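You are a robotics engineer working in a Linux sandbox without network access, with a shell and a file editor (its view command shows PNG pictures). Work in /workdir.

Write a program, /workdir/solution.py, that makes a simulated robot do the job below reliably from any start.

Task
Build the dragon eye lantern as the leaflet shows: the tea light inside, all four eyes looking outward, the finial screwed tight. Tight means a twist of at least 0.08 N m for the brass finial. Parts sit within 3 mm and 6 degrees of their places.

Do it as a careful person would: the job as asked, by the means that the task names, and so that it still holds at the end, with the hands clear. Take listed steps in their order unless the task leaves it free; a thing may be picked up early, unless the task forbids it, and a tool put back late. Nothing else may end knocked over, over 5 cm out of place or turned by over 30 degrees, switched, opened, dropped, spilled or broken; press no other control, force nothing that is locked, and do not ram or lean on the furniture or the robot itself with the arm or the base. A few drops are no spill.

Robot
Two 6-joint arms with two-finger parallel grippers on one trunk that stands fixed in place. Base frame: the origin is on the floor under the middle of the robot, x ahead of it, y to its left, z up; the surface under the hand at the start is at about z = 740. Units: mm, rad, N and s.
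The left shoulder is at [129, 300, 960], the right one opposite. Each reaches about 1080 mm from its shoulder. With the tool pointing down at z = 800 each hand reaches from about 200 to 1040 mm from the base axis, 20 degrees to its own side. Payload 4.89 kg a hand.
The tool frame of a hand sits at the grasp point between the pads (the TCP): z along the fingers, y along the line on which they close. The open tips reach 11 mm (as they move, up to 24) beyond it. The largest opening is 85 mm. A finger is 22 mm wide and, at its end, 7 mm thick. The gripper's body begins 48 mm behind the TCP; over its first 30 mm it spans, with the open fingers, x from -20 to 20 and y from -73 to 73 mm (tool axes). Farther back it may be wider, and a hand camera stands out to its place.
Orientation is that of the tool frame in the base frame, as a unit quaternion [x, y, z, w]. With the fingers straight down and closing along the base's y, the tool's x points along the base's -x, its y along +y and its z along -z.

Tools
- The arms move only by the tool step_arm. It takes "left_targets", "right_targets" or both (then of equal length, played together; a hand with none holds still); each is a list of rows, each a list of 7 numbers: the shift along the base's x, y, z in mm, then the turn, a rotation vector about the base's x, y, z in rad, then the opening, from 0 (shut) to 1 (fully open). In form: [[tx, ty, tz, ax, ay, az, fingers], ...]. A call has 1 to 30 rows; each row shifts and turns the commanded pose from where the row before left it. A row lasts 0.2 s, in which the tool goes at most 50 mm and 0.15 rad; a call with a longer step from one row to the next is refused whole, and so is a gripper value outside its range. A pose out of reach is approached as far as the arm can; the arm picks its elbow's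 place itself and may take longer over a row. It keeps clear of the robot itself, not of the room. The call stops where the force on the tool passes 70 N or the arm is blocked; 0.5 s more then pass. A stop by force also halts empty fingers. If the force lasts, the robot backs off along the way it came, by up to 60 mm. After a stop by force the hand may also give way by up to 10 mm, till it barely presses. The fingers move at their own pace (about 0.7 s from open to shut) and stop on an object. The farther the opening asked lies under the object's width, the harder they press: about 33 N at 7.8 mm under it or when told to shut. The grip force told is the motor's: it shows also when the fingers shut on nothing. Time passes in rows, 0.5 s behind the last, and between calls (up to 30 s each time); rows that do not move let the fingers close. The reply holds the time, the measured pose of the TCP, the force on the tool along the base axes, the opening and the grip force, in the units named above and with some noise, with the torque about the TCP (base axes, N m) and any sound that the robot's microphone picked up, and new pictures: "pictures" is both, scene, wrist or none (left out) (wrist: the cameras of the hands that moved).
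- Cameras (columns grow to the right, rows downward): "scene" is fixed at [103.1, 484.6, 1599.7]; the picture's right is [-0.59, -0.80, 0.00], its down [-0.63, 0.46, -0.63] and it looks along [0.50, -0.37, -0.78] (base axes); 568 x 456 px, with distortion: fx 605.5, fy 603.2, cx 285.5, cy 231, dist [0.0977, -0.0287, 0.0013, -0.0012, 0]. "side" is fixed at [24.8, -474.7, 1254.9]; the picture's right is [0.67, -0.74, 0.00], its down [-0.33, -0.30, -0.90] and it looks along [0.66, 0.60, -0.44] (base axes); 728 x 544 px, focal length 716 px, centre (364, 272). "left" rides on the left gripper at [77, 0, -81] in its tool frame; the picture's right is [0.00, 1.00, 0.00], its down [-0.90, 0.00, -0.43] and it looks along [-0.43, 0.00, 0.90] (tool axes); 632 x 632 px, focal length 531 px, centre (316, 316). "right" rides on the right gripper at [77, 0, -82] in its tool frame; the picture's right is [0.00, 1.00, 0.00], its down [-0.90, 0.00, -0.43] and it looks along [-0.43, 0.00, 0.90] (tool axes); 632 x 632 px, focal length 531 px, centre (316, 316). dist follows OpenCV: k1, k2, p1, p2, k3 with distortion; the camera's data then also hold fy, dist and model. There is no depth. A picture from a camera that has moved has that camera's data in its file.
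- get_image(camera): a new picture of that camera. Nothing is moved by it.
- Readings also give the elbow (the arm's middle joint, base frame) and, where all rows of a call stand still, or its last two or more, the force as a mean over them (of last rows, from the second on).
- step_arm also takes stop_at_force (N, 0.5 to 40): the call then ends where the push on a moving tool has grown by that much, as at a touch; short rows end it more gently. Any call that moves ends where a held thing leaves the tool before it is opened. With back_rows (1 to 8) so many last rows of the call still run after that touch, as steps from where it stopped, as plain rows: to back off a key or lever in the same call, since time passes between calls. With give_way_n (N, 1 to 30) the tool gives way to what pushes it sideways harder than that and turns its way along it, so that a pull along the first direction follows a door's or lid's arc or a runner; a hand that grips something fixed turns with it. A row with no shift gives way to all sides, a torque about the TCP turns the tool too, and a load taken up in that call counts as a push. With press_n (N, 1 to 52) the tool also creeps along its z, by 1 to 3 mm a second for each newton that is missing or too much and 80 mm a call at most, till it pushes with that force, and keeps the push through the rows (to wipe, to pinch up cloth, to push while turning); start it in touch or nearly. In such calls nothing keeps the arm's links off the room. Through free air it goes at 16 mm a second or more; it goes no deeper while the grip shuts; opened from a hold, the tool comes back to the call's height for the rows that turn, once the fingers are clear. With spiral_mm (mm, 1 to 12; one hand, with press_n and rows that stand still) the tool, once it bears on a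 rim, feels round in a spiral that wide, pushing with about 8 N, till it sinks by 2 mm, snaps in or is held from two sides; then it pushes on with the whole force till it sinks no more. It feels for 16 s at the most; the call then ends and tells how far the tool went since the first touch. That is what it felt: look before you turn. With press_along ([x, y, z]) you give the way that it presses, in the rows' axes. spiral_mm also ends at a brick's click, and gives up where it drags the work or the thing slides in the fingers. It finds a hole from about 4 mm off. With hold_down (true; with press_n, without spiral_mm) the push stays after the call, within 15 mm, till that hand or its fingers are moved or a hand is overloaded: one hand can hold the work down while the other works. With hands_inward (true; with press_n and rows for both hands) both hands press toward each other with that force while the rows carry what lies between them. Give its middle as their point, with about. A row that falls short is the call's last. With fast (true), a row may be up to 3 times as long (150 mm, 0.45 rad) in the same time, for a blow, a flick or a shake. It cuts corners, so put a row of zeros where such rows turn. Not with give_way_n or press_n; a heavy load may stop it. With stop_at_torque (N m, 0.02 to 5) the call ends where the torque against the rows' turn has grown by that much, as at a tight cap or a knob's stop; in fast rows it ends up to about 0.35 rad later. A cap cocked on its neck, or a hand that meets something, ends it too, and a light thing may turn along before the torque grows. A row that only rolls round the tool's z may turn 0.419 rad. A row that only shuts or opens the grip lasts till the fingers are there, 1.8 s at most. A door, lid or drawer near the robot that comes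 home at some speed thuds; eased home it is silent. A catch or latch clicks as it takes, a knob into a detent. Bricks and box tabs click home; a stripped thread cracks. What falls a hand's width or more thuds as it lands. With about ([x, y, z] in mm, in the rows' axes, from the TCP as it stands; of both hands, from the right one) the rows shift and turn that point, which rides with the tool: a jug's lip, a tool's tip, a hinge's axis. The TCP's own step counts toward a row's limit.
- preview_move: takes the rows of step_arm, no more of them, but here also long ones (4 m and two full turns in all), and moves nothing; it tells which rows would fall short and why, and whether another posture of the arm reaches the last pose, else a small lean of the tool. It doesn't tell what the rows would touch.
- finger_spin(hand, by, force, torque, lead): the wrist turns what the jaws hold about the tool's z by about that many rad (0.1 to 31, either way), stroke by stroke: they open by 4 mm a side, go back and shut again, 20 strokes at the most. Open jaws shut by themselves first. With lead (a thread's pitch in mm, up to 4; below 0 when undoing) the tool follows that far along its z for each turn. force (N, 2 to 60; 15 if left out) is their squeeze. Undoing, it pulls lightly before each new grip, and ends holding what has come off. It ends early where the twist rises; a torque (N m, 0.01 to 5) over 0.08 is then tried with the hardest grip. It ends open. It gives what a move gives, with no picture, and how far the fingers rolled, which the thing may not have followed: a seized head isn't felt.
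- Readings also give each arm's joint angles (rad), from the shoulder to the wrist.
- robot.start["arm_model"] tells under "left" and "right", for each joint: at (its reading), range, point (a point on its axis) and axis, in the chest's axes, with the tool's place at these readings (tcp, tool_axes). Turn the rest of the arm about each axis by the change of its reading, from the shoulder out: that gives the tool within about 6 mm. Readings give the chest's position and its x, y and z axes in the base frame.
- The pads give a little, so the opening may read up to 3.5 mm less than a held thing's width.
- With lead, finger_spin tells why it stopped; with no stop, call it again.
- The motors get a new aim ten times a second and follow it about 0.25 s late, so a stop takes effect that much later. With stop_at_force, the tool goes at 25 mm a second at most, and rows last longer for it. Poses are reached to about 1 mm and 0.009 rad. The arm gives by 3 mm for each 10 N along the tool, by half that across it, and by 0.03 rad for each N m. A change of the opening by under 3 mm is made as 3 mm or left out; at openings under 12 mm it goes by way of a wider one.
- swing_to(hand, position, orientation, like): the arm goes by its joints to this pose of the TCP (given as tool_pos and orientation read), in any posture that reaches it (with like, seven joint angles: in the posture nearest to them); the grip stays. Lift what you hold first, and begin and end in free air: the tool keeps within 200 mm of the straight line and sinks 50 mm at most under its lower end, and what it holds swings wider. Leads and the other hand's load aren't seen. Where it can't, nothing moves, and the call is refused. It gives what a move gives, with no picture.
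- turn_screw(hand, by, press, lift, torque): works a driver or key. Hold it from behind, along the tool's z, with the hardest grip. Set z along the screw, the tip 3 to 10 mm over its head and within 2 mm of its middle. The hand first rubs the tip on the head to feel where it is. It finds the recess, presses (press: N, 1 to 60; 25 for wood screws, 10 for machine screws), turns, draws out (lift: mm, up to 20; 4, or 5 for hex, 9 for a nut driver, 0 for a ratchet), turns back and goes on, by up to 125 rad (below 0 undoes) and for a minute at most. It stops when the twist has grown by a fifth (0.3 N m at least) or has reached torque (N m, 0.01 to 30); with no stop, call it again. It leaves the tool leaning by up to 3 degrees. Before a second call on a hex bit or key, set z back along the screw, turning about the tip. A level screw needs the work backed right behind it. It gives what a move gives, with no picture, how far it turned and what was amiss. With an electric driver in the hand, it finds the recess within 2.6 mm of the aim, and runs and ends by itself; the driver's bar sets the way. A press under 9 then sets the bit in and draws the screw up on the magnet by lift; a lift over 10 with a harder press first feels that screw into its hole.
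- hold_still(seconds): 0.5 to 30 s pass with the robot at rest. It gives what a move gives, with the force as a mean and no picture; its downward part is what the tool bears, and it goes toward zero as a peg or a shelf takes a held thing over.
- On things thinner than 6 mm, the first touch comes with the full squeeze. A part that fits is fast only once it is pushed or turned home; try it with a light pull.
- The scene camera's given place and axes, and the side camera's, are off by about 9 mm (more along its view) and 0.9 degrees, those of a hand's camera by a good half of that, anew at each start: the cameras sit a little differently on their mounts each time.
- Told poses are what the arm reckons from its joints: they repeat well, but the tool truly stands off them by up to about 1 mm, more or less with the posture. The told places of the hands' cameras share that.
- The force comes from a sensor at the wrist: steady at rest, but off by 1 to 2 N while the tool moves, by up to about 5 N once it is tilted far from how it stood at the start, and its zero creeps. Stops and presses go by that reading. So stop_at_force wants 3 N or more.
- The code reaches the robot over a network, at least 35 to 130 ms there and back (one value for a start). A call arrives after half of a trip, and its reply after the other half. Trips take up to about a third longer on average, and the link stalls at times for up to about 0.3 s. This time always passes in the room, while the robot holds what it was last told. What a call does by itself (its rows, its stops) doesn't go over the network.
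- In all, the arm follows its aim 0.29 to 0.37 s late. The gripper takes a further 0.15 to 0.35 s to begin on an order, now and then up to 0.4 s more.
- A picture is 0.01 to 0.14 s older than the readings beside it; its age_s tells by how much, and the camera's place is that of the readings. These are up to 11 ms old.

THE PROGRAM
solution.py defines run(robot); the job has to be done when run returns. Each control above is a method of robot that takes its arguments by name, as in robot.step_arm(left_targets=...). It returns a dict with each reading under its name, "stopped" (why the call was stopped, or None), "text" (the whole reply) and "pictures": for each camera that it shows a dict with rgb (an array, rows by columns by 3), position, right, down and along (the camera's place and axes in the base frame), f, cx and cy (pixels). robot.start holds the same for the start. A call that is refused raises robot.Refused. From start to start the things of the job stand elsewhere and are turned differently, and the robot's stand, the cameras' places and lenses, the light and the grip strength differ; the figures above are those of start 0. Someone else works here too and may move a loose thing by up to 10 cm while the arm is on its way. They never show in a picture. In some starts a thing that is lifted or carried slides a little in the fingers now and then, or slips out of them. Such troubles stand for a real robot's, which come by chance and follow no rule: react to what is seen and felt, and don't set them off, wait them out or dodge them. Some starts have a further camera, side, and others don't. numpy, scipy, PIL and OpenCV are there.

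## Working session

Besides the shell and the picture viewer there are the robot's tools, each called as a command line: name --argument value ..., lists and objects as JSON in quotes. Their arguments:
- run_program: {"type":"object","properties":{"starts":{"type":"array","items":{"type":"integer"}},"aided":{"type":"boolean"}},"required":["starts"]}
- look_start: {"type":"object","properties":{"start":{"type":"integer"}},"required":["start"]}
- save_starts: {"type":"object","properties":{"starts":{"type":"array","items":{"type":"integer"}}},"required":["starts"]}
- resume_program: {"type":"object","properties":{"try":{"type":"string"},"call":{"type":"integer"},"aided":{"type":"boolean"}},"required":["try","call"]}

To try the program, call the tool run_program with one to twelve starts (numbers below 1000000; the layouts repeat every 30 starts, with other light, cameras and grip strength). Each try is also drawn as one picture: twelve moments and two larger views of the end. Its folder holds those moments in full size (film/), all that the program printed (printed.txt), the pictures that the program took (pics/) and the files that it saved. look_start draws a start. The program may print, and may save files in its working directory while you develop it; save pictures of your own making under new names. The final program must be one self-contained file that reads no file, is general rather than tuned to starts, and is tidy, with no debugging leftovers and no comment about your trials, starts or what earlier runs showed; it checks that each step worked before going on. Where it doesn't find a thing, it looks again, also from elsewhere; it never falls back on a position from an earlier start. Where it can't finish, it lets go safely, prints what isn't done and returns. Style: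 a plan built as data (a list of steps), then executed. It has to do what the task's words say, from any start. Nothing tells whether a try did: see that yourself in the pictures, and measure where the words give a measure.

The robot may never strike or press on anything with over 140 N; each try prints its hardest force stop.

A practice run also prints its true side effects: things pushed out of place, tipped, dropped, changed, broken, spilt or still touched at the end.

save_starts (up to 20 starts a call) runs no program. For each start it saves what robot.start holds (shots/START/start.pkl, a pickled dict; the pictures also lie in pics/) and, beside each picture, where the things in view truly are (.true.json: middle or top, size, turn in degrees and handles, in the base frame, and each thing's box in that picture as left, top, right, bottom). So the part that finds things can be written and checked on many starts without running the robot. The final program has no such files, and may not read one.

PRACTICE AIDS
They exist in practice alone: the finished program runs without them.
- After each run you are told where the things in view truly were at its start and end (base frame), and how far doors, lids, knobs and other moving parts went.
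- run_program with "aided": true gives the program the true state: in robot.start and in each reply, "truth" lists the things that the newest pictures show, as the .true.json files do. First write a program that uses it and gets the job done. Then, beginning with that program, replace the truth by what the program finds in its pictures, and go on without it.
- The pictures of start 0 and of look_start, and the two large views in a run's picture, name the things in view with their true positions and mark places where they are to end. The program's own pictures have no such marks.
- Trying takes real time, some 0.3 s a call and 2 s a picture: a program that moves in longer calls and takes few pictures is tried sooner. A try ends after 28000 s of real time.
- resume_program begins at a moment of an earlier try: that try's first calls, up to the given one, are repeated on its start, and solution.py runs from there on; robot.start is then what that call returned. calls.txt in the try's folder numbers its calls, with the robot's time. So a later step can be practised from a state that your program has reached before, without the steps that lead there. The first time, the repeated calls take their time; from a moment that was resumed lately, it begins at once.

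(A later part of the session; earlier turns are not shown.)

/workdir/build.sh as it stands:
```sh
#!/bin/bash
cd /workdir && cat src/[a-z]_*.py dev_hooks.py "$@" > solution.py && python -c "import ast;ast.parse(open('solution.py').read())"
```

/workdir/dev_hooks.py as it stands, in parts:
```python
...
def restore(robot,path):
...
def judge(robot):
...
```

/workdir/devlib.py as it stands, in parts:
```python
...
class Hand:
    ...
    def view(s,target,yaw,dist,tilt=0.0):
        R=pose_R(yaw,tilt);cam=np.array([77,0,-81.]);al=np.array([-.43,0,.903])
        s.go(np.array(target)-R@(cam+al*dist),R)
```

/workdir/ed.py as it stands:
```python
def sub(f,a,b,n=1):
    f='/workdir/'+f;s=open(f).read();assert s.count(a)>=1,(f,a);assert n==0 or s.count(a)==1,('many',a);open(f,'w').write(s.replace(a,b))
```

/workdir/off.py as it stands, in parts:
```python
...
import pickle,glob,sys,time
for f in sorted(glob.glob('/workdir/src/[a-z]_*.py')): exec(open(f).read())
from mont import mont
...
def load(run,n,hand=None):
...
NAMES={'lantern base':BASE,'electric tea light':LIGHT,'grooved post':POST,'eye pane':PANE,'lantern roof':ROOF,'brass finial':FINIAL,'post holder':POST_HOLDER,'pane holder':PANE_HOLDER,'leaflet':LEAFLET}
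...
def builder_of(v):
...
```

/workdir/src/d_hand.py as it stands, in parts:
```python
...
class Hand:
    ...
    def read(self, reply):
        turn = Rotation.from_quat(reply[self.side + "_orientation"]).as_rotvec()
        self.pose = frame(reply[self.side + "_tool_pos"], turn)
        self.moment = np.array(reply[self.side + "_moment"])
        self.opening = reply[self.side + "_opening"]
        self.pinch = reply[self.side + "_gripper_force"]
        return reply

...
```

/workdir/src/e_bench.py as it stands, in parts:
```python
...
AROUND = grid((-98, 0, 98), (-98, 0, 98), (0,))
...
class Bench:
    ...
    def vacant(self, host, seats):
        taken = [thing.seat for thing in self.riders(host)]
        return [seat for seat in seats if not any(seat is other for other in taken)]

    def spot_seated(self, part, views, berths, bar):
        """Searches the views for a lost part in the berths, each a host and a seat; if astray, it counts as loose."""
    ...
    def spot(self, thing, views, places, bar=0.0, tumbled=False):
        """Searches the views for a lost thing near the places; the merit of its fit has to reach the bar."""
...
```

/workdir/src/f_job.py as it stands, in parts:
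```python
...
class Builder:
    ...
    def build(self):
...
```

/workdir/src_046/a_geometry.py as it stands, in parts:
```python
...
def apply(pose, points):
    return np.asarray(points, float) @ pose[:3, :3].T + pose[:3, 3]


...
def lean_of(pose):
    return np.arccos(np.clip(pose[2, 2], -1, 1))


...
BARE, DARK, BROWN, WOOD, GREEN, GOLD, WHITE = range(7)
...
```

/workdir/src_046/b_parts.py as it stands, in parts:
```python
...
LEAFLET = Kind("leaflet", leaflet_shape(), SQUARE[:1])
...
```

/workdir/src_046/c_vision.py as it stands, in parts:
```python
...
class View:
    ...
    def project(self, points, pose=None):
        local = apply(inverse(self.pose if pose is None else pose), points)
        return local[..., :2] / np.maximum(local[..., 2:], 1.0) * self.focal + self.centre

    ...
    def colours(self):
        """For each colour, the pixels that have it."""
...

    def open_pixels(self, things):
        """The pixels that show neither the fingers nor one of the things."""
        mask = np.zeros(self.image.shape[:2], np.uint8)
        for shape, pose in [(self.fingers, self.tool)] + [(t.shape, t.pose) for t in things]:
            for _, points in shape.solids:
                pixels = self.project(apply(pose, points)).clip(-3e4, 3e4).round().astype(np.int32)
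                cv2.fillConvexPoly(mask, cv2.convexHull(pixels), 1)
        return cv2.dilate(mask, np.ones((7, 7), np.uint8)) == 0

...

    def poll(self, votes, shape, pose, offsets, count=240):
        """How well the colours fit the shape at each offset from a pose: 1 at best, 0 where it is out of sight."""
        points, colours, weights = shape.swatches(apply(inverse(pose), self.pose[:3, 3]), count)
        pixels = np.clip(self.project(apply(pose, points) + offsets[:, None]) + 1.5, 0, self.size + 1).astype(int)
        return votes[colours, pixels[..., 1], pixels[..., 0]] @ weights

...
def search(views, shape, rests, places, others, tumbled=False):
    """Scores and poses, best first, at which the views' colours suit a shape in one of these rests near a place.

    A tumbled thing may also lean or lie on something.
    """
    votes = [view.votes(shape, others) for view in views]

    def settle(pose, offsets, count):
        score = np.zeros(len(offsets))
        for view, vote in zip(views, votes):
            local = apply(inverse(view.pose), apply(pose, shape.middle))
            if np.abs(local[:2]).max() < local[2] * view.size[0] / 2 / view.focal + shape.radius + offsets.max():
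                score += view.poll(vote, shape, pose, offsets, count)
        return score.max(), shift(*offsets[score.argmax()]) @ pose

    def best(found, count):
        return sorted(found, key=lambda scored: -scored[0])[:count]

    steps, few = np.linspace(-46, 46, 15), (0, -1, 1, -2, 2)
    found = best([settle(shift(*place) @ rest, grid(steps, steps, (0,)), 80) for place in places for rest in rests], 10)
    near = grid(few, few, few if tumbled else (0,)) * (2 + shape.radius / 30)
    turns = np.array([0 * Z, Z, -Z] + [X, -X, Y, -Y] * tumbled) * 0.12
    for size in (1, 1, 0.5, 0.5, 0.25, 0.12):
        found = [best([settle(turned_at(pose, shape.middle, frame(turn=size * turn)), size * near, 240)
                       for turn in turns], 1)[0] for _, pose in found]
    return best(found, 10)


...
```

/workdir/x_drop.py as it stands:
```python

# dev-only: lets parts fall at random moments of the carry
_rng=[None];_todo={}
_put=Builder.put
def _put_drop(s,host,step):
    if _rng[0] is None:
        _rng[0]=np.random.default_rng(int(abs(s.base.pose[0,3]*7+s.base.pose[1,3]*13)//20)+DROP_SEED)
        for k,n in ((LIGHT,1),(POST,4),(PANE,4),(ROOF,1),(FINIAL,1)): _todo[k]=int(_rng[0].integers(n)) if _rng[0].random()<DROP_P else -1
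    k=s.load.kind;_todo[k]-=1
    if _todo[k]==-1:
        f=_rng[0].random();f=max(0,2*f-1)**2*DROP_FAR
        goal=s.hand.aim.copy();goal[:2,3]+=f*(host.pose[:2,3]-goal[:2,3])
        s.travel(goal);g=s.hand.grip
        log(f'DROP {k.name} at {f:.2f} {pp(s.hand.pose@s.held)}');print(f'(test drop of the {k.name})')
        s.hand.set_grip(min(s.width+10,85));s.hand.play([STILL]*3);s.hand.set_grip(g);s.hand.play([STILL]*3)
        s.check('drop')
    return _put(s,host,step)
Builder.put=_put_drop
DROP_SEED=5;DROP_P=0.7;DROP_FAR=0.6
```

View /workdir/v/a.png

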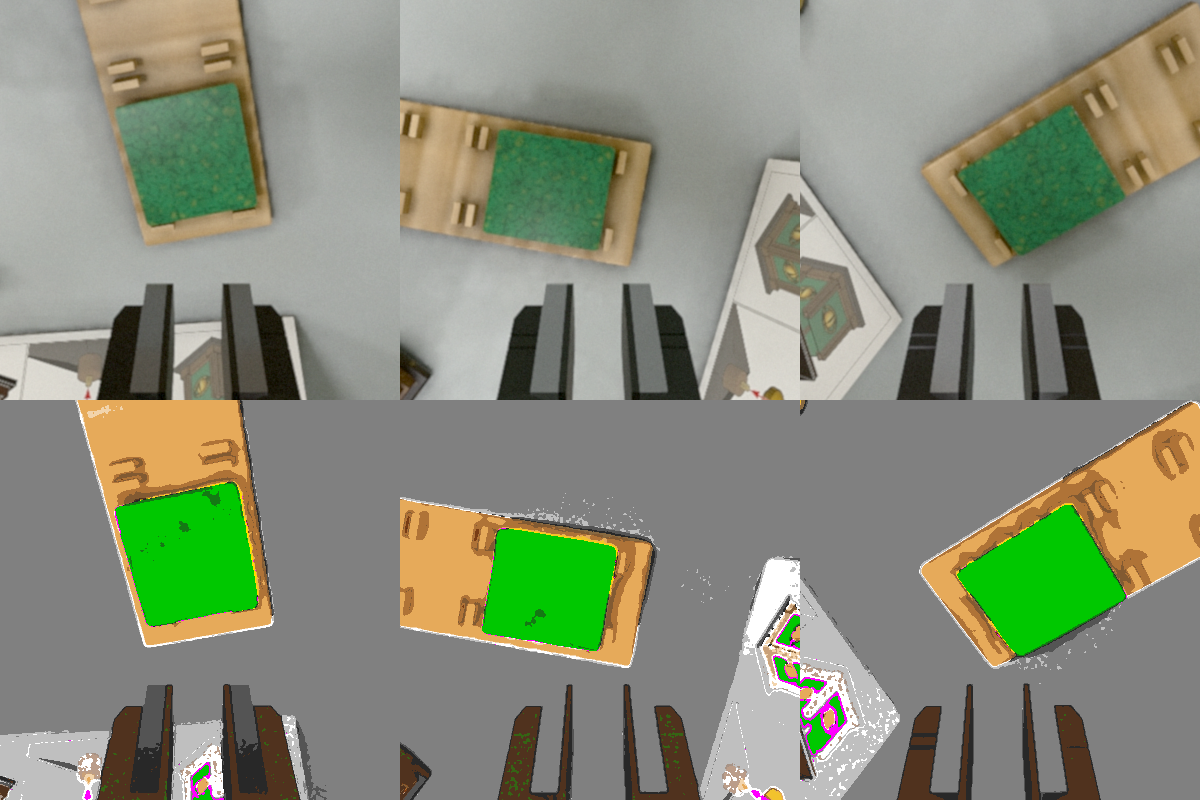

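```bash
cd /workdir && export OMP_NUM_THREADS=1 && grep -n "palette" src/a_geometry.py; rm -rf src_054; cp -r src src_054 && python - <<'E'
from ed import sub
s=open('src/c_vision.py').read()
a=s.index('    def open_pixels');b=s.index('    def poll')
sub('src/c_vision.py',s[a:b],'''    def outline(self, shape, pose):
        """The pixels on a shape and close by it."""
        mask = np.zeros(self.image.shape[:2], np.uint8)
        for _, points in shape.solids:
            pixels = self.project(apply(pose, points)).clip(-3e4, 3e4).round().astype(np.int32)
            cv2.fillConvexPoly(mask, cv2.convexHull(pixels), 1)
        return cv2.dilate(mask, np.ones((7, 7), np.uint8)) > 0

    def open_pixels(self, things, overlaid=False):
        """The pixels that show neither the fingers nor one of the things; if overlaid, a thing has only its colours."""
        taken = self.outline(self.fingers, self.tool)
        for thing in things:
            own = self.colours[thing.shape.palette].any(0) if overlaid and thing.kind is not LEAFLET else True
            taken |= self.outline(thing.shape, thing.pose) & own
        return ~taken

    def votes(self, shape, others, overlaid):
        """How each pixel speaks for (1) or against (-1) a swatch of each colour, on the shape or beside it."""
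        votes = 2 * self.colours.astype(np.int8) - 1
        votes[BARE] = np.where(self.colours[shape.palette].any(0), -1, 0)
        return np.pad(votes * self.open_pixels(others, overlaid), ((0, 0), (1, 1), (1, 1)))

''')
sub('src/c_vision.py','votes = [view.votes(shape, others) for view in views]','votes = [view.votes(shape, others, tumbled) for view in views]')
E
awk 'length>120' src/*.py
cat > t_find.py <<'E'
# dev-only: replays recorded searches offline; argv: source dir, part, parts
import sys,re,glob
exec(open('off.py').read().replace('/workdir/src/','/workdir/%s/'%sys.argv[1]))
cases=[]
for f in sorted(glob.glob('runs/04[0-9]_*/log.txt')+glob.glob('runs/05*/log.txt')+glob.glob('runs/03[5-9]_*/log.txt')):
    L=open(f).read().split('\n');R=f[:-8];seen=set()
    for i,l in enumerate(L):
        if l.startswith('FIND'):
            ns=[]
            for m in L[i+1:]:
                if m.startswith('  look'): ns.append(int(m.split()[1]))
                elif not m.startswith(('   preview','  MOVE')): break
            if len(ns)==3 and glob.glob(f'{R}/v_{ns[0]:03d}_*') and not any('nowhere' in m for m in L[max(i-2,0):i]): cases.append((R,l[5:],ns))
if len(sys.argv)<3: print(len(cases),collections.Counter(c[1] for c in cases));sys.exit()
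for R,name,ns in cases[int(sys.argv[2])::int(sys.argv[3])]:
    v=load(R,ns[0]);vs=[v]+[load(R,n,v.hand) for n in ns[1:]];b=builder_of(vs[0]);t0=time.time()
    th=[t for t in b.bench.things if t.lost and t.kind.name==name]
    if not th or not th[0].kind.grips or not v.d.get('truth'): continue
    t=th[0];t.host=t.seat=None;b.bench.things=[x for x in b.bench.things]
    berths=[(h,s) for h,step in b.berths(t.kind) for s in b.bench.vacant(h,step.seats)]
    if b.bench.spot_seated(t,vs,berths,1.3): continue
    ok=b.bench.spot(t,vs,AROUND+t.middle*(1,1,0),1.45,True)
    tr=[x for w in vs for x in w.d['truth'] if NAMES.get(x['name']) is t.kind]
    d=min([(round(float(np.linalg.norm(t.middle-x['centre']))),x['tilt']) for x in tr],default=(999,0))
    print(R[5:],ns[0],name.replace(' ','_'),ok,d[0] if ok else '-',f'{np.degrees(lean_of(t.pose)):.0f}/{d[1]}' if ok else '-',f'{time.time()-t0:.0f}s',flush=True)
E
python t_find.py src
```

```text
140:        self.palette = np.setdiff1d(self.colours, [BARE])
52 Counter({'pane': 12, 'roof': 12, 'finial': 8, 'post': 7, 'tea light': 5, 'base': 4, 'pane holder': 3, 'post holder': 1})
```

```bash
cd /workdir && export OMP_NUM_THREADS=1 && (timeout 560 python t_find.py src_054 0 1 > f_old.txt 2>&1 & timeout 560 python t_find.py src 0 1 > f_new.txt 2>&1; wait); join <(awk '{print $1"_"$2,$3,$4,$5,$6,$7}' f_old.txt|sort) <(awk '{print $1"_"$2,$4,$5,$6,$7}' f_new.txt|sort) | column -t; wc -l f_old.txt f_new.txt
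```

```text
  34 f_old.txt
  34 f_new.txt
  68 totalbash: column: command not found
```

```bash
cd /workdir && join <(awk '{print $1"_"$2,$3,$4,$5,$6,$7}' f_old.txt|sort) <(awk '{print $1"_"$2,"|",$4,$5,$6,$7}' f_new.txt|sort)
```

```text
038_start67_74 finial True 2 0/0 0s | True 2 0/0 0s
043_start79_65 roof True 0 0/0 1s | True 0 0/0 1s
043_start79_76 finial True 2 124/125 10s | True 2 124/125 10s
043_start82_68 roof True 1 0/0 1s | True 1 0/0 1s
043_start83_62 roof True 2 0/0 17s | True 2 0/0 19s
044_start81_60 pane False - - 33s | False - - 37s
045_start86_59 roof True 2 0/0 22s | True 2 0/0 23s
045_start87_59 roof True 1 0/0 25s | True 1 0/0 24s
045_start95_68 finial True 1 0/0 0s | True 1 0/0 0s
047_start96_48 pane True 2 86/86 16s | True 2 86/86 16s
051_start96_15 post True 5 87/108 17s | True 4 65/108 17s
051_start96_50 pane False - - 32s | True 2 6/6 15s
051_start96_74 roof True 1 0/0 1s | True 1 0/0 1s
053_start96_15 post True 3 64/108 26s | True 4 86/108 26s
054_start108_14 tea_light True 1 0/0 1s | True 1 0/0 1s
054_start108_24 post True 2 108/108 33s | True 2 108/108 33s
054_start108_73 pane True 2 73/73 20s | True 2 73/73 22s
054_start108_85 roof True 0 0/0 24s | True 0 0/0 25s
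054_start108_97 finial True 2 1/0 13s | True 2 1/0 13s
054_start109_17 tea_light True 2 0/0 1s | True 2 0/0 1s
054_start109_38 post True 2 0/0 8s | True 2 0/0 8s
054_start109_79 roof True 2 0/0 1s | True 2 0/0 1s
054_start109_91 finial True 2 90/90 8s | True 2 90/90 8s
054_start110_68 roof True 1 0/0 29s | True 1 0/0 29s
054_start110_83 finial True 1 0/0 0s | True 1 0/0 0s
054_start111_65 roof True 1 0/0 1s | True 1 0/0 1s
054_start111_77 finial True 1 0/0 0s | True 1 0/0 0s
054_start112_14 tea_light True 1 0/0 1s | True 1 0/0 1s
054_start112_33 post True 1 90/90 14s | True 1 90/90 14s
054_start112_72 pane False - - 35s | True 2 90/90 17s
054_start126_42 pane True 1 6/6 28s | True 1 6/6 36s
054_start126_72 roof True 1 0/0 1s | True 1 0/0 1s
054_start126_78 roof True 1 0/0 23s | True 1 0/0 23s
054_start126_90 finial True 1 89/90 20s | True 1 89/90 21s
```

```bash
cd /workdir && python - <<'E'
import pickle
pickle.dump(pickle.load(open('runs/054_start112/v_072_.pkl','rb'))['state'],open('st_112.pkl','wb'))
E
sed -n 315,319p runs/054_start112/calls.txt; cat > x_res.py <<'E'
def run(robot):
    b=restore(robot,'/workdir/st_112.pkl');b.hand.aim=b.hand.pose
    try: b.build()
    except Exception: print(traceback.format_exc()[-400:])
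    judge(b.robot)
E
./build.sh x_res.py
```

```text
315 636.0 s step_arm
316 639.3 s step_arm
317 639.3 s get_image
318 642.7 s step_arm
319 642.7 s get_image
```

resume_program --try "054_start112" --call 317 --aided true

```text
start 112: the program ran to its end; ended at 1060 s after 156 calls; force stops 0; side effects: none; picture: runs/055_start112/film.png
truly, at the start (base frame, mm): lantern base middle [561.0, 130.0, 754.0], turned -106.0 degrees; electric tea light middle [514.0, -23.0, 761.0], turned 128.0 degrees; grooved post middle [593.0, -17.0, 802.0], turned -82.0 degrees; eye pane middle [558.0, 313.0, 793.0], turned -79.0 degrees; grooved post middle [640.0, -11.0, 802.0], turned -82.0 degrees; eye pane middle [607.0, 322.0, 793.0], turned -79.0 degrees; grooved post middle [688.0, -5.0, 802.0], turned -82.0 degrees; eye pane middle [656.0, 332.0, 793.0], turned -79.0 degrees; grooved post middle [735.0, 2.0, 802.0], turned -82.0 degrees; eye pane middle [705.0, 342.0, 793.0], turned -79.0 degrees; lantern roof middle [638.0, -182.0, 772.0], turned 96.0 degrees; brass finial middle [774.0, 171.0, 755.0], turned -61.0 degrees; post holder middle [664.0, -8.0, 753.0], turned -82.0 degrees; pane holder middle [637.0, 328.0, 753.0], turned -79.0 degrees; spacer pillar middle [580.0, -365.0, 776.0], turned -90.0 degrees; nylon bush middle [528.0, -356.0, 761.0], turned -90.0 degrees
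truly, at the end (base frame, mm): lantern base middle [561.0, 130.0, 754.0], turned -106.0 degrees; eye pane middle [549.0, 86.0, 809.0], turned -16.0 degrees; grooved post middle [532.0, 182.0, 802.0], turned 74.0 degrees; grooved post middle [590.0, 78.0, 802.0], turned -106.0 degrees; eye pane middle [517.0, 142.0, 809.0], turned -106.0 degrees; grooved post middle [509.0, 101.0, 802.0], turned -105.0 degrees; lantern roof middle [561.0, 130.0, 877.0], turned 74.0 degrees; brass finial middle [561.0, 130.0, 914.0], turned -68.0 degrees; post holder middle [664.0, -8.0, 753.0], turned -82.0 degrees; pane holder middle [637.0, 328.0, 753.0], turned -79.0 degrees; thick washer middle [528.0, -494.0, 759.0], turned -90.0 degrees; thick washer middle [528.0, -448.0, 759.0], turned -90.0 degrees; nylon bush middle [528.0, -402.0, 761.0], turned -90.0 degrees; centring pin middle [580.0, -485.0, 768.0], turned -90.0 degrees; spacer pillar middle [580.0, -425.0, 776.0], turned -90.0 degrees; nylon bush middle [528.0, -356.0, 761.0], turned -90.0 degrees
The lantern is built; the finial took a twist of 0.18 N m.
```

```bash
cd /workdir && cp solution_046.py solution.py; R=$(ls -dt runs/* | head -1); echo $R; grep -n "TROUBLE\|PICK\|MOVE\|preview False\|JUDGE\|SET DOWN\|FIND\|spot" $R/log.txt | cut -c1-190 | head -40
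```

```text
runs/055_start112
1:FIND pane
9:    spot pane True n467 e0.85 t0.81 c1.00 [710.18 342.66 767.64] rot [ 73.86 -60.82 -59.91]
11:PICK pane [710.18 342.66 767.64] rot [ 73.86 -60.82 -59.91] grip [-0.    6.76 70.73] rot [-42.89 -42.89 -82.39]
43:PICK roof [ 638.49 -183.61  739.95] rot [0.   0.   5.62] grip [ 0.   0.  61.2] rot [0. 0. 0.]
79:PICK finial [774.11 170.03 740.01] rot [  0.     0.   -23.17] grip [ 0.    0.   26.07] rot [0. 0. 0.]
133:JUDGE light 1.1/-0/0, post 0.2/0/0, post 0.2/0/0, post 0.2/0/0, post 0.2/1/0, pane 1.5/0/0, pane 1.7/0/0, pane 1.5/0/0, pane 1.7/-180/180, roof 0.5/0/0, inial 1.0/0/0 cpu=77
```

```bash
cd /workdir && md5sum solution.py solution_046.py && diff -r src_046 src; ls -dt runs/* | head -3; tail -2 x_drop.py
```

```text
9e86e178f368311b599cbe6f7e0c2c88  solution.py
9e86e178f368311b599cbe6f7e0c2c88  solution_046.py
diff -r src_046/c_vision.py src/c_vision.py
86,87c86,87
<     def open_pixels(self, things):
<         """The pixels that show neither the fingers nor one of the things."""
---
>     def outline(self, shape, pose):
>         """The pixels on a shape and close by it."""
89,93c89,100
<         for shape, pose in [(self.fingers, self.tool)] + [(t.shape, t.pose) for t in things]:
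<             for _, points in shape.solids:
<                 pixels = self.project(apply(pose, points)).clip(-3e4, 3e4).round().astype(np.int32)
<                 cv2.fillConvexPoly(mask, cv2.convexHull(pixels), 1)
<         return cv2.dilate(mask, np.ones((7, 7), np.uint8)) == 0
---
>         for _, points in shape.solids:
>             pixels = self.project(apply(pose, points)).clip(-3e4, 3e4).round().astype(np.int32)
>             cv2.fillConvexPoly(mask, cv2.convexHull(pixels), 1)
>         return cv2.dilate(mask, np.ones((7, 7), np.uint8)) > 0
> 
>     def open_pixels(self, things, overlaid=False):
>         """The pixels that show neither the fingers nor one of the things; if overlaid, a thing has only its colours."""
>         taken = self.outline(self.fingers, self.tool)
>         for thing in things:
>             own = self.colours[thing.shape.palette].any(0) if overlaid and thing.kind is not LEAFLET else True
>             taken |= self.outline(thing.shape, thing.pose) & own
>         return ~taken
95c102
<     def votes(self, shape, others):
---
>     def votes(self, shape, others, overlaid):
99c106
<         return np.pad(votes * self.open_pixels(others), ((0, 0), (1, 1), (1, 1)))
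---
>         return np.pad(votes * self.open_pixels(others, overlaid), ((0, 0), (1, 1), (1, 1)))
175c182
<     votes = [view.votes(shape, others) for view in views]
---
>     votes = [view.votes(shape, others, tumbled) for view in views]
diff -r src_046/d_hand.py src/d_hand.py
21c21
<     FOLD, SPAN, ROLL = 172.0, 805.0, 2.85
---
>     FOLD, SPAN, ROLL, NEAR_TRUNK = 172.0, 805.0, 2.85, 330.0
27c27
<         self.aim, self.settled = self.pose.copy(), 1
---
>         self.aim, self.settled, self.cleared = self.pose.copy(), 1, {}
80a81,93
>     def rows(self, steps):
>         return {self.side + "_targets": [[*map(float, step), self.grip / FULL_OPENING] for step in steps]}
> 
>     def clears_robot(self, *poses):
>         """Whether the arm can go through these poses without meeting the robot, which is asked if they are near it."""
>         joints = np.concatenate([self.wrist(pose[:3, 3], pose[:3, 2])[1] for pose in poses])
>         posture = tuple(np.round(joints / 4).flat)
>         if joints[:, 0].min() < self.NEAR_TRUNK and posture not in self.cleared:
>             way = [*self.path(self.aim, poses[0], 150)[:-1:4], *poses]
>             reply = self.call("preview_move", **self.rows([step_between(a, b) for a, b in zip(way, way[1:])]))
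>             self.cleared[posture] = "fall short" not in reply["text"]
>         return self.cleared.get(posture, True)
> 
84,85c97
<             rows = [[*map(float, step), self.grip / FULL_OPENING] for step in steps[first:first + 30]]
<             reply = self.read(self.call("step_arm", **{self.side + "_targets": rows}, **options))
---
>             reply = self.read(self.call("step_arm", **self.rows(steps[first:first + 30]), **options))
diff -r src_046/e_bench.py src/e_bench.py
207c207,208
<         if tool[2, 2] > -0.5 or abs(tool[2, 1]) > 0.75 or not all(hand.reaches(shift(z=z) @ tool) for z in (0, 130)):
---
>         way_down = shift(z=130) @ tool, shift(z=-3) @ tool
>         if tool[2, 2] > -0.5 or abs(tool[2, 1]) > 0.75 or not all(map(hand.reaches, way_down)):
210c211
<         if room < 1:
---
>         if room < 1 or not hand.clears_robot(*way_down):
diff -r src_046/f_job.py src/f_job.py
124c124
<             if len(views) < count and self.hand.reaches(pose) and self.room(pose) > 8:
---
>             if len(views) < count and self.hand.reaches(pose) and self.room(pose) > 8 and self.hand.clears_robot(pose):
runs/055_start112
runs/054_start112
runs/054_start126
Builder.put=_put_drop
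DROP_SEED=5;DROP_P=0.7;DROP_FAR=0.6
```

```bash
cd /workdir && sed -i 's/DROP_SEED=5/DROP_SEED=7/' x_drop.py && ./build.sh x_drop.py && echo built
```

```text
built
```

run_program --starts '[113,114,115,116,117,118,119,120]' --aided true

```text
start 113: the program ran to its end; ended at 307 s after 143 calls; force stops 0; side effects: none; picture: runs/056_start113/film.png
truly, at the start (base frame, mm): lantern base middle [702.0, 233.0, 754.0], turned -82.0 degrees; electric tea light middle [590.0, -81.0, 761.0], turned 156.0 degrees; grooved post middle [507.0, 109.0, 802.0], turned -92.0 degrees; eye pane middle [619.0, 369.0, 793.0], turned -78.0 degrees; grooved post middle [555.0, 107.0, 802.0], turned -92.0 degrees; eye pane middle [668.0, 380.0, 793.0], turned -78.0 degrees; grooved post middle [603.0, 105.0, 802.0], turned -92.0 degrees; eye pane middle [717.0, 390.0, 793.0], turned -78.0 degrees; grooved post middle [651.0, 103.0, 802.0], turned -92.0 degrees; eye pane middle [766.0, 400.0, 793.0], turned -78.0 degrees; lantern roof middle [715.0, -32.0, 772.0], turned 40.0 degrees; brass finial middle [530.0, 402.0, 755.0], turned 2.0 degrees; post holder middle [579.0, 106.0, 753.0], turned -92.0 degrees; pane holder middle [698.0, 386.0, 753.0], turned -78.0 degrees; nylon bush middle [578.0, -256.0, 761.0], turned -90.0 degrees; spacer pillar middle [630.0, -265.0, 776.0], turned -90.0 degrees
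truly, at the end (base frame, mm): lantern base middle [702.0, 233.0, 754.0], turned -82.0 degrees; electric tea light middle [612.0, 18.0, 759.0], turned 119.0 degrees; grooved post middle [507.0, 109.0, 802.0], turned -92.0 degrees; eye pane middle [619.0, 369.0, 793.0], turned -78.0 degrees; grooved post middle [555.0, 107.0, 802.0], turned -92.0 degrees; eye pane middle [668.0, 380.0, 793.0], turned -78.0 degrees; grooved post middle [603.0, 105.0, 802.0], turned -92.0 degrees; eye pane middle [717.0, 390.0, 793.0], turned -78.0 degrees; grooved post middle [651.0, 103.0, 802.0], turned -92.0 degrees; eye pane middle [766.0, 400.0, 793.0], turned -78.0 degrees; lantern roof middle [715.0, -32.0, 772.0], turned 40.0 degrees; brass finial middle [530.0, 402.0, 755.0], turned 2.0 degrees; post holder middle [579.0, 106.0, 753.0], turned -92.0 degrees; bridge bar middle [525.0, -570.0, 744.0], turned -88.0 degrees; thick washer middle [578.0, -394.0, 759.0], turned -90.0 degrees; thick washer middle [578.0, -348.0, 759.0], turned -90.0 degrees
(test drop of the tea light)
Trouble: the tea light slipped out of the fingers.
Trouble: the tea light cannot be taken where it lies.
Trouble: the tea light cannot be taken where it lies.
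Trouble: the tea light cannot be taken where it lies.
Trouble: the tea light cannot be taken where it lies.
Trouble: the tea light cannot be taken where it lies.
Trouble: the tea light cannot be taken where it lies.
Trouble: the tea light cannot be taken where it lies.
Not done: tea light, post, pane, roof, finial

start 114: the program ran to its end; ended at 1059 s after 584 calls; force stops 0; side effects: none; picture: runs/056_start114/film.png
truly, at the start (base frame, mm): lantern base middle [409.0, 126.0, 754.0], turned 72.0 degrees; electric tea light middle [743.0, -130.0, 761.0], turned 144.0 degrees; grooved post middle [344.0, -17.0, 802.0], turned -94.0 degrees; eye pane middle [392.0, 303.0, 793.0], turned -87.0 degrees; grooved post middle [392.0, -21.0, 802.0], turned -94.0 degrees; eye pane middle [442.0, 305.0, 793.0], turned -87.0 degrees; grooved post middle [440.0, -24.0, 802.0], turned -94.0 degrees; eye pane middle [492.0, 307.0, 793.0], turned -87.0 degrees; grooved post middle [488.0, -28.0, 802.0], turned -94.0 degrees; eye pane middle [542.0, 310.0, 793.0], turned -87.0 degrees; lantern roof middle [448.0, -223.0, 772.0], turned -2.0 degrees; brass finial middle [572.0, 208.0, 755.0], turned -174.0 degrees; pane holder middle [473.0, 306.0, 753.0], turned -87.0 degrees; post holder middle [416.0, -22.0, 753.0], turned -94.0 degrees; spacer pillar middle [480.0, -365.0, 776.0], turned -90.0 degrees; leaflet middle [837.0, 189.0, 873.0], turned -98.0 degrees
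truly, at the end (base frame, mm): lantern base middle [409.0, 126.0, 754.0], turned 72.0 degrees; grooved post middle [462.0, 153.0, 802.0], turned -109.0 degrees; eye pane middle [395.0, 83.0, 809.0], turned -18.0 degrees; grooved post middle [436.0, 73.0, 802.0], turned -108.0 degrees; grooved post middle [356.0, 100.0, 802.0], turned -109.0 degrees; eye pane middle [453.0, 112.0, 809.0], turned 72.0 degrees; lantern roof middle [409.0, 126.0, 877.0], turned 72.0 degrees; brass finial middle [409.0, 126.0, 914.0], turned -179.0 degrees; post holder middle [416.0, -22.0, 753.0], turned -94.0 degrees; thick washer middle [428.0, -494.0, 759.0], turned -90.0 degrees; centring pin middle [480.0, -485.0, 768.0], turned -90.0 degrees; thick washer middle [428.0, -448.0, 759.0], turned -90.0 degrees; spacer pillar middle [480.0, -425.0, 776.0], turned -90.0 degrees; pane holder middle [471.0, 306.0, 753.0], turned -87.0 degrees; nylon bush middle [428.0, -402.0, 761.0], turned -90.0 degrees; spacer pillar middle [480.0, -365.0, 776.0], turned -90.0 degrees
(test drop of the tea light)
Trouble: the tea light slipped out of the fingers.
Trouble: the tea light is not where it should be.
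(test drop of the pane)
Trouble: the pane slipped out of the fingers.
(test drop of the roof)
Trouble: the roof slipped out of the fingers.
(test drop of the finial)
Trouble: the finial slipped out of the fingers.
The lantern is built; the finial took a twist of 0.22 N m.

start 115: the program ran to its end; ended at 1185 s after 569 calls; force stops 0; side effects: none; picture: runs/056_start115/film.png
truly, at the start (base frame, mm): lantern base middle [649.0, 182.0, 754.0], turned -176.0 degrees; electric tea light middle [522.0, -162.0, 761.0], turned 54.0 degrees; grooved post middle [442.0, 31.0, 802.0], turned -80.0 degrees; eye pane middle [533.0, 361.0, 793.0], turned -100.0 degrees; grooved post middle [489.0, 39.0, 802.0], turned -80.0 degrees; eye pane middle [582.0, 352.0, 793.0], turned -100.0 degrees; grooved post middle [536.0, 47.0, 802.0], turned -80.0 degrees; eye pane middle [631.0, 342.0, 793.0], turned -100.0 degrees; grooved post middle [584.0, 55.0, 802.0], turned -80.0 degrees; eye pane middle [680.0, 333.0, 793.0], turned -100.0 degrees; lantern roof middle [679.0, -127.0, 772.0], turned -4.0 degrees; brass finial middle [470.0, 245.0, 755.0], turned 150.0 degrees; post holder middle [513.0, 43.0, 753.0], turned -80.0 degrees; pane holder middle [612.0, 346.0, 753.0], turned -100.0 degrees; spacer pillar middle [580.0, -315.0, 776.0], turned -90.0 degrees; nylon bush middle [528.0, -306.0, 761.0], turned -90.0 degrees
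truly, at the end (base frame, mm): lantern base middle [649.0, 182.0, 754.0], turned -176.0 degrees; grooved post middle [604.0, 221.0, 802.0], turned -86.0 degrees; eye pane middle [653.0, 136.0, 809.0], turned 4.0 degrees; grooved post middle [610.0, 137.0, 802.0], turned -86.0 degrees; grooved post middle [695.0, 143.0, 802.0], turned -86.0 degrees; eye pane middle [604.0, 179.0, 809.0], turned -86.0 degrees; lantern roof middle [650.0, 182.0, 876.0], turned 4.0 degrees; brass finial middle [650.0, 182.0, 914.0], turned 33.0 degrees; pane holder middle [612.0, 346.0, 753.0], turned -101.0 degrees; post holder middle [513.0, 43.0, 753.0], turned -80.0 degrees; leaflet middle [921.0, 77.0, 873.0], turned -103.0 degrees; thick washer middle [528.0, -444.0, 759.0], turned -90.0 degrees; thick washer middle [528.0, -398.0, 759.0], turned -90.0 degrees; centring pin middle [580.0, -435.0, 768.0], turned -90.0 degrees; bridge bar middle [475.0, -620.0, 744.0], turned -88.0 degrees; nylon bush middle [528.0, -352.0, 761.0], turned -90.0 degrees
(test drop of the tea light)
Trouble: the tea light slipped out of the fingers.
(test drop of the post)
Trouble: the post slipped out of the fingers.
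(test drop of the pane)
Trouble: the pane slipped out of the fingers.
(test drop of the finial)
Trouble: the finial slipped out of the fingers.
Trouble: the finial slipped out of the fingers.
The lantern is built; the finial took a twist of 0.20 N m.

start 116: the program ran to its end; ended at 1338 s after 626 calls; force stops 0; side effects: lantern roof was dropped, not set down; lantern finial was dropped, not set down; lantern pane was dropped, not set down; picture: runs/056_start116/film.png
truly, at the start (base frame, mm): lantern base middle [608.0, 153.0, 754.0], turned 112.0 degrees; electric tea light middle [434.0, -34.0, 761.0], turned -112.0 degrees; grooved post middle [556.0, -96.0, 802.0], turned -53.0 degrees; eye pane middle [536.0, 314.0, 793.0], turned -75.0 degrees; grooved post middle [594.0, -67.0, 802.0], turned -53.0 degrees; eye pane middle [584.0, 326.0, 793.0], turned -75.0 degrees; grooved post middle [633.0, -38.0, 802.0], turned -53.0 degrees; eye pane middle [632.0, 339.0, 793.0], turned -75.0 degrees; grooved post middle [671.0, -9.0, 802.0], turned -53.0 degrees; eye pane middle [681.0, 351.0, 793.0], turned -75.0 degrees; lantern roof middle [446.0, -236.0, 772.0], turned 77.0 degrees; brass finial middle [523.0, 453.0, 755.0], turned -40.0 degrees; pane holder middle [614.0, 334.0, 753.0], turned -75.0 degrees; post holder middle [614.0, -52.0, 753.0], turned -53.0 degrees; spacer pillar middle [530.0, -365.0, 776.0], turned -90.0 degrees; nylon bush middle [478.0, -356.0, 761.0], turned -90.0 degrees
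truly, at the end (base frame, mm): lantern base middle [608.0, 153.0, 754.0], turned 112.0 degrees; eye pane middle [625.0, 111.0, 809.0], turned 22.0 degrees; grooved post middle [553.0, 177.0, 802.0], turned -68.0 degrees; grooved post middle [663.0, 130.0, 802.0], turned -67.0 degrees; eye pane middle [566.0, 136.0, 809.0], turned -68.0 degrees; grooved post middle [585.0, 99.0, 802.0], turned 22.0 degrees; lantern roof middle [608.0, 153.0, 877.0], turned 112.0 degrees; brass finial middle [562.0, 384.0, 757.0], turned -24.0 degrees; pane holder middle [613.0, 333.0, 753.0], turned -75.0 degrees; thick washer middle [478.0, -494.0, 759.0], turned -90.0 degrees; thick washer middle [478.0, -448.0, 759.0], turned -90.0 degrees; nylon bush middle [478.0, -402.0, 761.0], turned -90.0 degrees; centring pin middle [530.0, -485.0, 768.0], turned -90.0 degrees; spacer pillar middle [530.0, -425.0, 776.0], turned -90.0 degrees; leaflet middle [876.0, 210.0, 873.0], turned -92.0 degrees; nylon bush middle [478.0, -356.0, 761.0], turned -90.0 degrees
(test drop of the tea light)
Trouble: the tea light slipped out of the fingers.
(test drop of the pane)
Trouble: the pane slipped out of the fingers.
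(test drop of the roof)
Trouble: the roof slipped out of the fingers.
(test drop of the finial)
Trouble: the finial slipped out of the fingers.
Trouble: the finial slipped out of the fingers.
Trouble: the finial is nowhere to be seen.
Trouble: the finial is nowhere to be seen.
Trouble: the finial is nowhere to be seen.
Trouble: the arm stopped: stopped in row 11 (left hand): the force on the tool changed by as much as was asked; the commanded pose now lies on the row's line, as far along as the tool got.
Trouble: the arm stopped: stopped in row 11 (left hand): the force on the tool changed by as much as was asked; the commanded pose now lies on the row's line, as far along as the tool got.
Trouble: the finial slipped out of the fingers.
Not done: finial

start 117: the program ran to its end; ended at 938 s after 440 calls; force stops 0; side effects: none; picture: runs/056_start117/film.png
truly, at the start (base frame, mm): lantern base middle [453.0, 153.0, 754.0], turned -48.0 degrees; electric tea light middle [429.0, -102.0, 761.0], turned -72.0 degrees; grooved post middle [399.0, 20.0, 802.0], turned -91.0 degrees; eye pane middle [433.0, 351.0, 793.0], turned -92.0 degrees; grooved post middle [447.0, 19.0, 802.0], turned -91.0 degrees; eye pane middle [483.0, 349.0, 793.0], turned -92.0 degrees; grooved post middle [495.0, 19.0, 802.0], turned -91.0 degrees; eye pane middle [533.0, 348.0, 793.0], turned -92.0 degrees; grooved post middle [543.0, 18.0, 802.0], turned -91.0 degrees; eye pane middle [583.0, 346.0, 793.0], turned -92.0 degrees; lantern roof middle [729.0, -134.0, 772.0], turned -84.0 degrees; brass finial middle [595.0, 164.0, 755.0], turned 43.0 degrees; post holder middle [471.0, 19.0, 753.0], turned -91.0 degrees; pane holder middle [514.0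, 348.0, 753.0], turned -92.0 degrees; leaflet middle [827.0, 229.0, 873.0], turned -80.0 degrees
truly, at the end (base frame, mm): lantern base middle [453.0, 153.0, 754.0], turned -48.0 degrees; grooved post middle [394.0, 156.0, 802.0], turned -138.0 degrees; grooved post middle [450.0, 93.0, 802.0], turned -138.0 degrees; eye pane middle [419.0, 122.0, 809.0], turned -48.0 degrees; grooved post middle [512.0, 149.0, 802.0], turned -138.0 degrees; eye pane middle [483.0, 119.0, 809.0], turned 42.0 degrees; lantern roof middle [453.0, 153.0, 877.0], turned -139.0 degrees; brass finial middle [630.0, 200.0, 753.0], turned -180.0 degrees; leaflet middle [827.0, 229.0, 873.0], turned -80.0 degrees; pane holder middle [513.0, 348.0, 753.0], turned -92.0 degrees; post holder middle [471.0, 19.0, 753.0], turned -91.0 degrees; thick washer middle [428.0, -494.0, 759.0], turned -90.0 degrees; centring pin middle [480.0, -485.0, 768.0], turned -90.0 degrees; thick washer middle [428.0, -448.0, 759.0], turned -90.0 degrees; spacer pillar middle [480.0, -425.0, 776.0], turned -90.0 degrees; nylon bush middle [428.0, -402.0, 761.0], turned -90.0 degrees
(test drop of the tea light)
Trouble: the tea light slipped out of the fingers.
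(test drop of the post)
Trouble: the post slipped out of the fingers.
(test drop of the finial)
Trouble: the finial slipped out of the fingers.
Trouble: the finial slipped out of the fingers.
Trouble: the arm stopped: stopped in row 15 (left hand): the force on the tool changed by as much as was asked; the commanded pose now lies on the row's line, as far along as the tool got.
Trouble: the arm stopped: stopped in row 14 (left hand): the force on the tool changed by as much as was asked; the commanded pose now lies on the row's line, as far along as the tool got.
Trouble: the arm stopped: stopped in row 15 (left hand): the force on the tool changed by as much as was asked; the commanded pose now lies on the row's line, as far along as the tool got.
Trouble: the arm stopped: stopped in row 16 (left hand): the force on the tool changed by as much as was asked; the commanded pose now lies on the row's line, as far along as the tool got.
Trouble: the arm stopped: stopped in row 16 (left hand): the force on the tool changed by as much as was asked; the commanded pose now lies on the row's line, as far along as the tool got.
Trouble: the arm stopped: stopped in row 15 (left hand): the force on the tool changed by as much as was asked; the commanded pose now lies on the row's line, as far along as the tool got.
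Not done: finial

start 118: the program ran to its end; ended at 1304 s after 658 calls; force stops 0; side effects: none; picture: runs/056_start118/film.png
truly, at the start (base frame, mm): lantern base middle [377.0, 143.0, 754.0], turned -15.0 degrees; electric tea light middle [634.0, 43.0, 761.0], turned -66.0 degrees; grooved post middle [459.0, -32.0, 802.0], turned -90.0 degrees; eye pane middle [348.0, 318.0, 793.0], turned -101.0 degrees; grooved post middle [507.0, -32.0, 802.0], turned -90.0 degrees; eye pane middle [397.0, 309.0, 793.0], turned -101.0 degrees; grooved post middle [555.0, -32.0, 802.0], turned -90.0 degrees; eye pane middle [446.0, 299.0, 793.0], turned -101.0 degrees; grooved post middle [603.0, -32.0, 802.0], turned -90.0 degrees; eye pane middle [495.0, 290.0, 793.0], turned -101.0 degrees; lantern roof middle [509.0, -200.0, 772.0], turned 174.0 degrees; brass finial middle [610.0, 122.0, 755.0], turned 158.0 degrees; post holder middle [531.0, -32.0, 753.0], turned -90.0 degrees; pane holder middle [427.0, 303.0, 753.0], turned -101.0 degrees; leaflet middle [843.0, 147.0, 873.0], turned -92.0 degrees; spacer pillar middle [480.0, -365.0, 776.0], turned -90.0 degrees
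truly, at the end (base frame, mm): lantern base middle [377.0, 143.0, 754.0], turned -15.0 degrees; grooved post middle [429.0, 173.0, 802.0], turned -105.0 degrees; eye pane middle [365.0, 99.0, 809.0], turned -15.0 degrees; grooved post middle [407.0, 91.0, 802.0], turned -105.0 degrees; eye pane middle [422.0, 131.0, 809.0], turned 75.0 degrees; grooved post middle [326.0, 114.0, 802.0], turned -105.0 degrees; lantern roof middle [378.0, 142.0, 876.0], turned 165.0 degrees; brass finial middle [378.0, 142.0, 914.0], turned -165.0 degrees; pane holder middle [427.0, 303.0, 753.0], turned -101.0 degrees; thick washer middle [428.0, -494.0, 759.0], turned -90.0 degrees; centring pin middle [480.0, -485.0, 768.0], turned -90.0 degrees; thick washer middle [428.0, -448.0, 759.0], turned -90.0 degrees; spacer pillar middle [480.0, -425.0, 776.0], turned -90.0 degrees; nylon bush middle [428.0, -402.0, 761.0], turned -90.0 degrees; spacer pillar middle [480.0, -365.0, 776.0], turned -90.0 degrees; nylon bush middle [428.0, -356.0, 761.0], turned -90.0 degrees
(test drop of the tea light)
Trouble: the tea light slipped out of the fingers.
(test drop of the post)
Trouble: the post slipped out of the fingers.
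(test drop of the pane)
Trouble: the pane slipped out of the fingers.
Trouble: the pane is nowhere to be seen.
(test drop of the roof)
Trouble: the roof slipped out of the fingers.
(test drop of the finial)
Trouble: the finial slipped out of the fingers.
The lantern is built; the finial took a twist of 0.18 N m.

start 119: the program ran to its end; ended at 893 s after 403 calls; force stops 0; side effects: none; picture: runs/056_start119/film.png
truly, at the start (base frame, mm): lantern base middle [590.0, 260.0, 754.0], turned 79.0 degrees; electric tea light middle [567.0, 148.0, 761.0], turned -159.0 degrees; grooved post middle [498.0, 77.0, 802.0], turned -95.0 degrees; eye pane middle [509.0, 442.0, 793.0], turned -98.0 degrees; grooved post middle [546.0, 74.0, 802.0], turned -95.0 degrees; eye pane middle [558.0, 435.0, 793.0], turned -98.0 degrees; grooved post middle [593.0, 70.0, 802.0], turned -95.0 degrees; eye pane middle [608.0, 428.0, 793.0], turned -98.0 degrees; grooved post middle [641.0, 66.0, 802.0], turned -95.0 degrees; eye pane middle [657.0, 421.0, 793.0], turned -98.0 degrees; lantern roof middle [693.0, -54.0, 772.0], turned -97.0 degrees; brass finial middle [437.0, 367.0, 755.0], turned -144.0 degrees; post holder middle [569.0, 72.0, 753.0], turned -95.0 degrees; pane holder middle [588.0, 431.0, 753.0], turned -98.0 degrees; spacer pillar middle [580.0, -265.0, 776.0], turned -90.0 degrees; nylon bush middle [528.0, -256.0, 761.0], turned -90.0 degrees
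truly, at the end (base frame, mm): lantern base middle [590.0, 260.0, 754.0], turned 79.0 degrees; grooved post middle [623.0, 210.0, 802.0], turned -102.0 degrees; grooved post middle [541.0, 227.0, 802.0], turned -101.0 degrees; eye pane middle [582.0, 215.0, 809.0], turned -11.0 degrees; grooved post middle [640.0, 293.0, 802.0], turned -101.0 degrees; eye pane middle [545.0, 269.0, 809.0], turned -102.0 degrees; grooved post middle [557.0, 309.0, 802.0], turned -102.0 degrees; eye pane middle [635.0, 250.0, 809.0], turned 79.0 degrees; lantern roof middle [590.0, 259.0, 877.0], turned -101.0 degrees; brass finial middle [590.0, 259.0, 914.0], turned -146.0 degrees; pane holder middle [589.0, 431.0, 753.0], turned -98.0 degrees; post holder middle [569.0, 72.0, 753.0], turned -95.0 degrees; leaflet middle [879.0, 302.0, 873.0], turned -105.0 degrees; bridge bar middle [475.0, -570.0, 744.0], turned -88.0 degrees; thick washer middle [528.0, -394.0, 759.0], turned -90.0 degrees; thick washer middle [528.0, -348.0, 759.0], turned -90.0 degrees
(test drop of the roof)
Trouble: the roof slipped out of the fingers.
The lantern is built; the finial took a twist of 0.22 N m.

start 120: the program ran to its end; ended at 1080 s after 489 calls; force stops 0; side effects: lantern roof was dropped, not set down; lantern pane was dropped, not set down; lantern finial was dropped, not set down; picture: runs/056_start120/film.png
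truly, at the start (base frame, mm): lantern base middle [653.0, 230.0, 754.0], turned -180.0 degrees; electric tea light middle [467.0, -157.0, 761.0], turned -5.0 degrees; grooved post middle [457.0, 61.0, 802.0], turned -85.0 degrees; eye pane middle [529.0, 386.0, 793.0], turned -87.0 degrees; grooved post middle [505.0, 65.0, 802.0], turned -85.0 degrees; eye pane middle [579.0, 388.0, 793.0], turned -87.0 degrees; grooved post middle [553.0, 69.0, 802.0], turned -85.0 degrees; eye pane middle [629.0, 390.0, 793.0], turned -87.0 degrees; grooved post middle [600.0, 74.0, 802.0], turned -85.0 degrees; eye pane middle [679.0, 392.0, 793.0], turned -87.0 degrees; lantern roof middle [607.0, -147.0, 772.0], turned 51.0 degrees; brass finial middle [511.0, 210.0, 755.0], turned 28.0 degrees; post holder middle [529.0, 67.0, 753.0], turned -85.0 degrees; pane holder middle [610.0, 389.0, 753.0], turned -87.0 degrees; spacer pillar middle [580.0, -315.0, 776.0], turned -90.0 degrees; nylon bush middle [528.0, -306.0, 761.0], turned -90.0 degrees
truly, at the end (base frame, mm): lantern base middle [653.0, 230.0, 754.0], turned -180.0 degrees; grooved post middle [695.0, 272.0, 802.0], turned -90.0 degrees; grooved post middle [611.0, 271.0, 802.0], turned -89.0 degrees; eye pane middle [654.0, 184.0, 810.0], turned 0.0 degrees; grooved post middle [696.0, 188.0, 802.0], turned -89.0 degrees; eye pane middle [699.0, 230.0, 810.0], turned 90.0 degrees; grooved post middle [612.0, 187.0, 802.0], turned -89.0 degrees; eye pane middle [608.0, 230.0, 810.0], turned -89.0 degrees; lantern roof middle [654.0, 230.0, 877.0], turned 91.0 degrees; brass finial middle [654.0, 230.0, 914.0], turned 4.0 degrees; leaflet middle [858.0, 178.0, 873.0], turned -86.0 degrees; pane holder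 middle [609.0, 389.0, 753.0], turned -87.0 degrees; post holder middle [529.0, 67.0, 753.0], turned -85.0 degrees; thick washer middle [528.0, -444.0, 759.0], turned -90.0 degrees; thick washer middle [528.0, -398.0, 759.0], turned -90.0 degrees; centring pin middle [580.0, -435.0, 768.0], turned -90.0 degrees
(test drop of the tea light)
Trouble: the tea light slipped out of the fingers.
(test drop of the pane)
Trouble: the pane slipped out of the fingers.
(test drop of the roof)
Trouble: the roof slipped out of the fingers.
(test drop of the finial)
Trouble: the finial slipped out of the fingers.
The lantern is built; the finial took a twist of 0.18 N m.
```

```bash
cd /workdir && cp solution_046.py solution.py; N=$(ls -dt runs/* | head -1 | cut -c6-8); for R in runs/${N}_*; do echo $R prevT $(grep -c "preview True" $R/log.txt) prevF $(grep -c "preview False" $R/log.txt) reach $(grep -c "out of reach" $R/log.txt); grep JUDGE $R/log.txt; done
```

```text
runs/056_start113 prevT 1 prevF 0 reach 0
JUDGE light 233.5/0/91, post 176.7/-10/0, post 136.2/-10/0, post 102.4/-10/0, post 84.0/-10/0, pane 121.1/94/3, pane 108.1/94/3, pane 116.3/94/3, pane 142.7/94/3, roof 285.2/32/0, inial 288.3/-0/0 cpu=146
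runs/056_start114 prevT 44 prevF 0 reach 0
JUDGE light 0.5/0/0, post 0.1/-1/0, post 1.1/-1/0, post 0.1/0/0, post 1.0/-1/0, pane 2.3/0/0, pane 1.0/0/0, pane 1.6/0/0, pane 2.0/0/0, roof 0.5/0/0, inial 1.0/-0/0 cpu=187
runs/056_start115 prevT 48 prevF 0 reach 0
JUDGE light 0.5/-0/0, post 0.2/-0/0, post 0.2/0/0, post 0.2/0/0, post 1.2/-0/0, pane 0.9/0/0, pane 2.1/0/0, pane 1.9/0/0, pane 0.9/-0/0, roof 1.1/0/0, inial 1.4/-0/0 cpu=239
runs/056_start116 prevT 59 prevF 2 reach 0
JUDGE light 0.5/-0/0, post 0.4/0/0, post 0.9/0/0, post 0.4/1/0, post 0.7/0/0, pane 1.1/0/0, pane 2.0/0/0, pane 1.1/0/0, pane 1.1/0/1, roof 0.5/0/0, inial 282.5/0/59 cpu=456
runs/056_start117 prevT 12 prevF 0 reach 0
JUDGE light 0.5/0/0, post 0.3/0/0, post 0.7/0/0, post 0.9/0/0, post 0.3/-1/0, pane 1.2/0/0, pane 1.8/0/0, pane 1.2/0/0, pane 1.2/0/1, roof 0.5/-1/0, inial 243.2/0/90 cpu=233
runs/056_start118 prevT 59 prevF 0 reach 0
JUDGE light 1.1/0/0, post 0.6/-0/0, post 0.9/-1/0, post 0.6/0/0, post 0.8/0/0, pane 2.0/-0/0, pane 1.4/0/0, pane 2.3/0/0, pane 1.4/-1/0, roof 1.5/0/0, inial 1.7/0/0 cpu=316
runs/056_start119 prevT 2 prevF 0 reach 0
JUDGE light 0.5/0/0, post 0.8/-1/0, post 0.3/0/0, post 0.8/0/0, post 0.3/-1/0, pane 2.2/0/0, pane 1.7/0/0, pane 1.7/-1/0, pane 2.2/0/0, roof 1.1/0/0, inial 1.4/0/0 cpu=214
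runs/056_start120 prevT 2 prevF 0 reach 0
JUDGE light 1.1/0/0, post 0.0/0/0, post 1.0/1/0, post 1.0/1/0, post 1.4/1/0, pane 1.3/0/0, pane 2.1/0/0, pane 1.8/0/0, pane 0.9/1/0, roof 1.1/1/0, inial 1.4/-0/0 cpu=228
```

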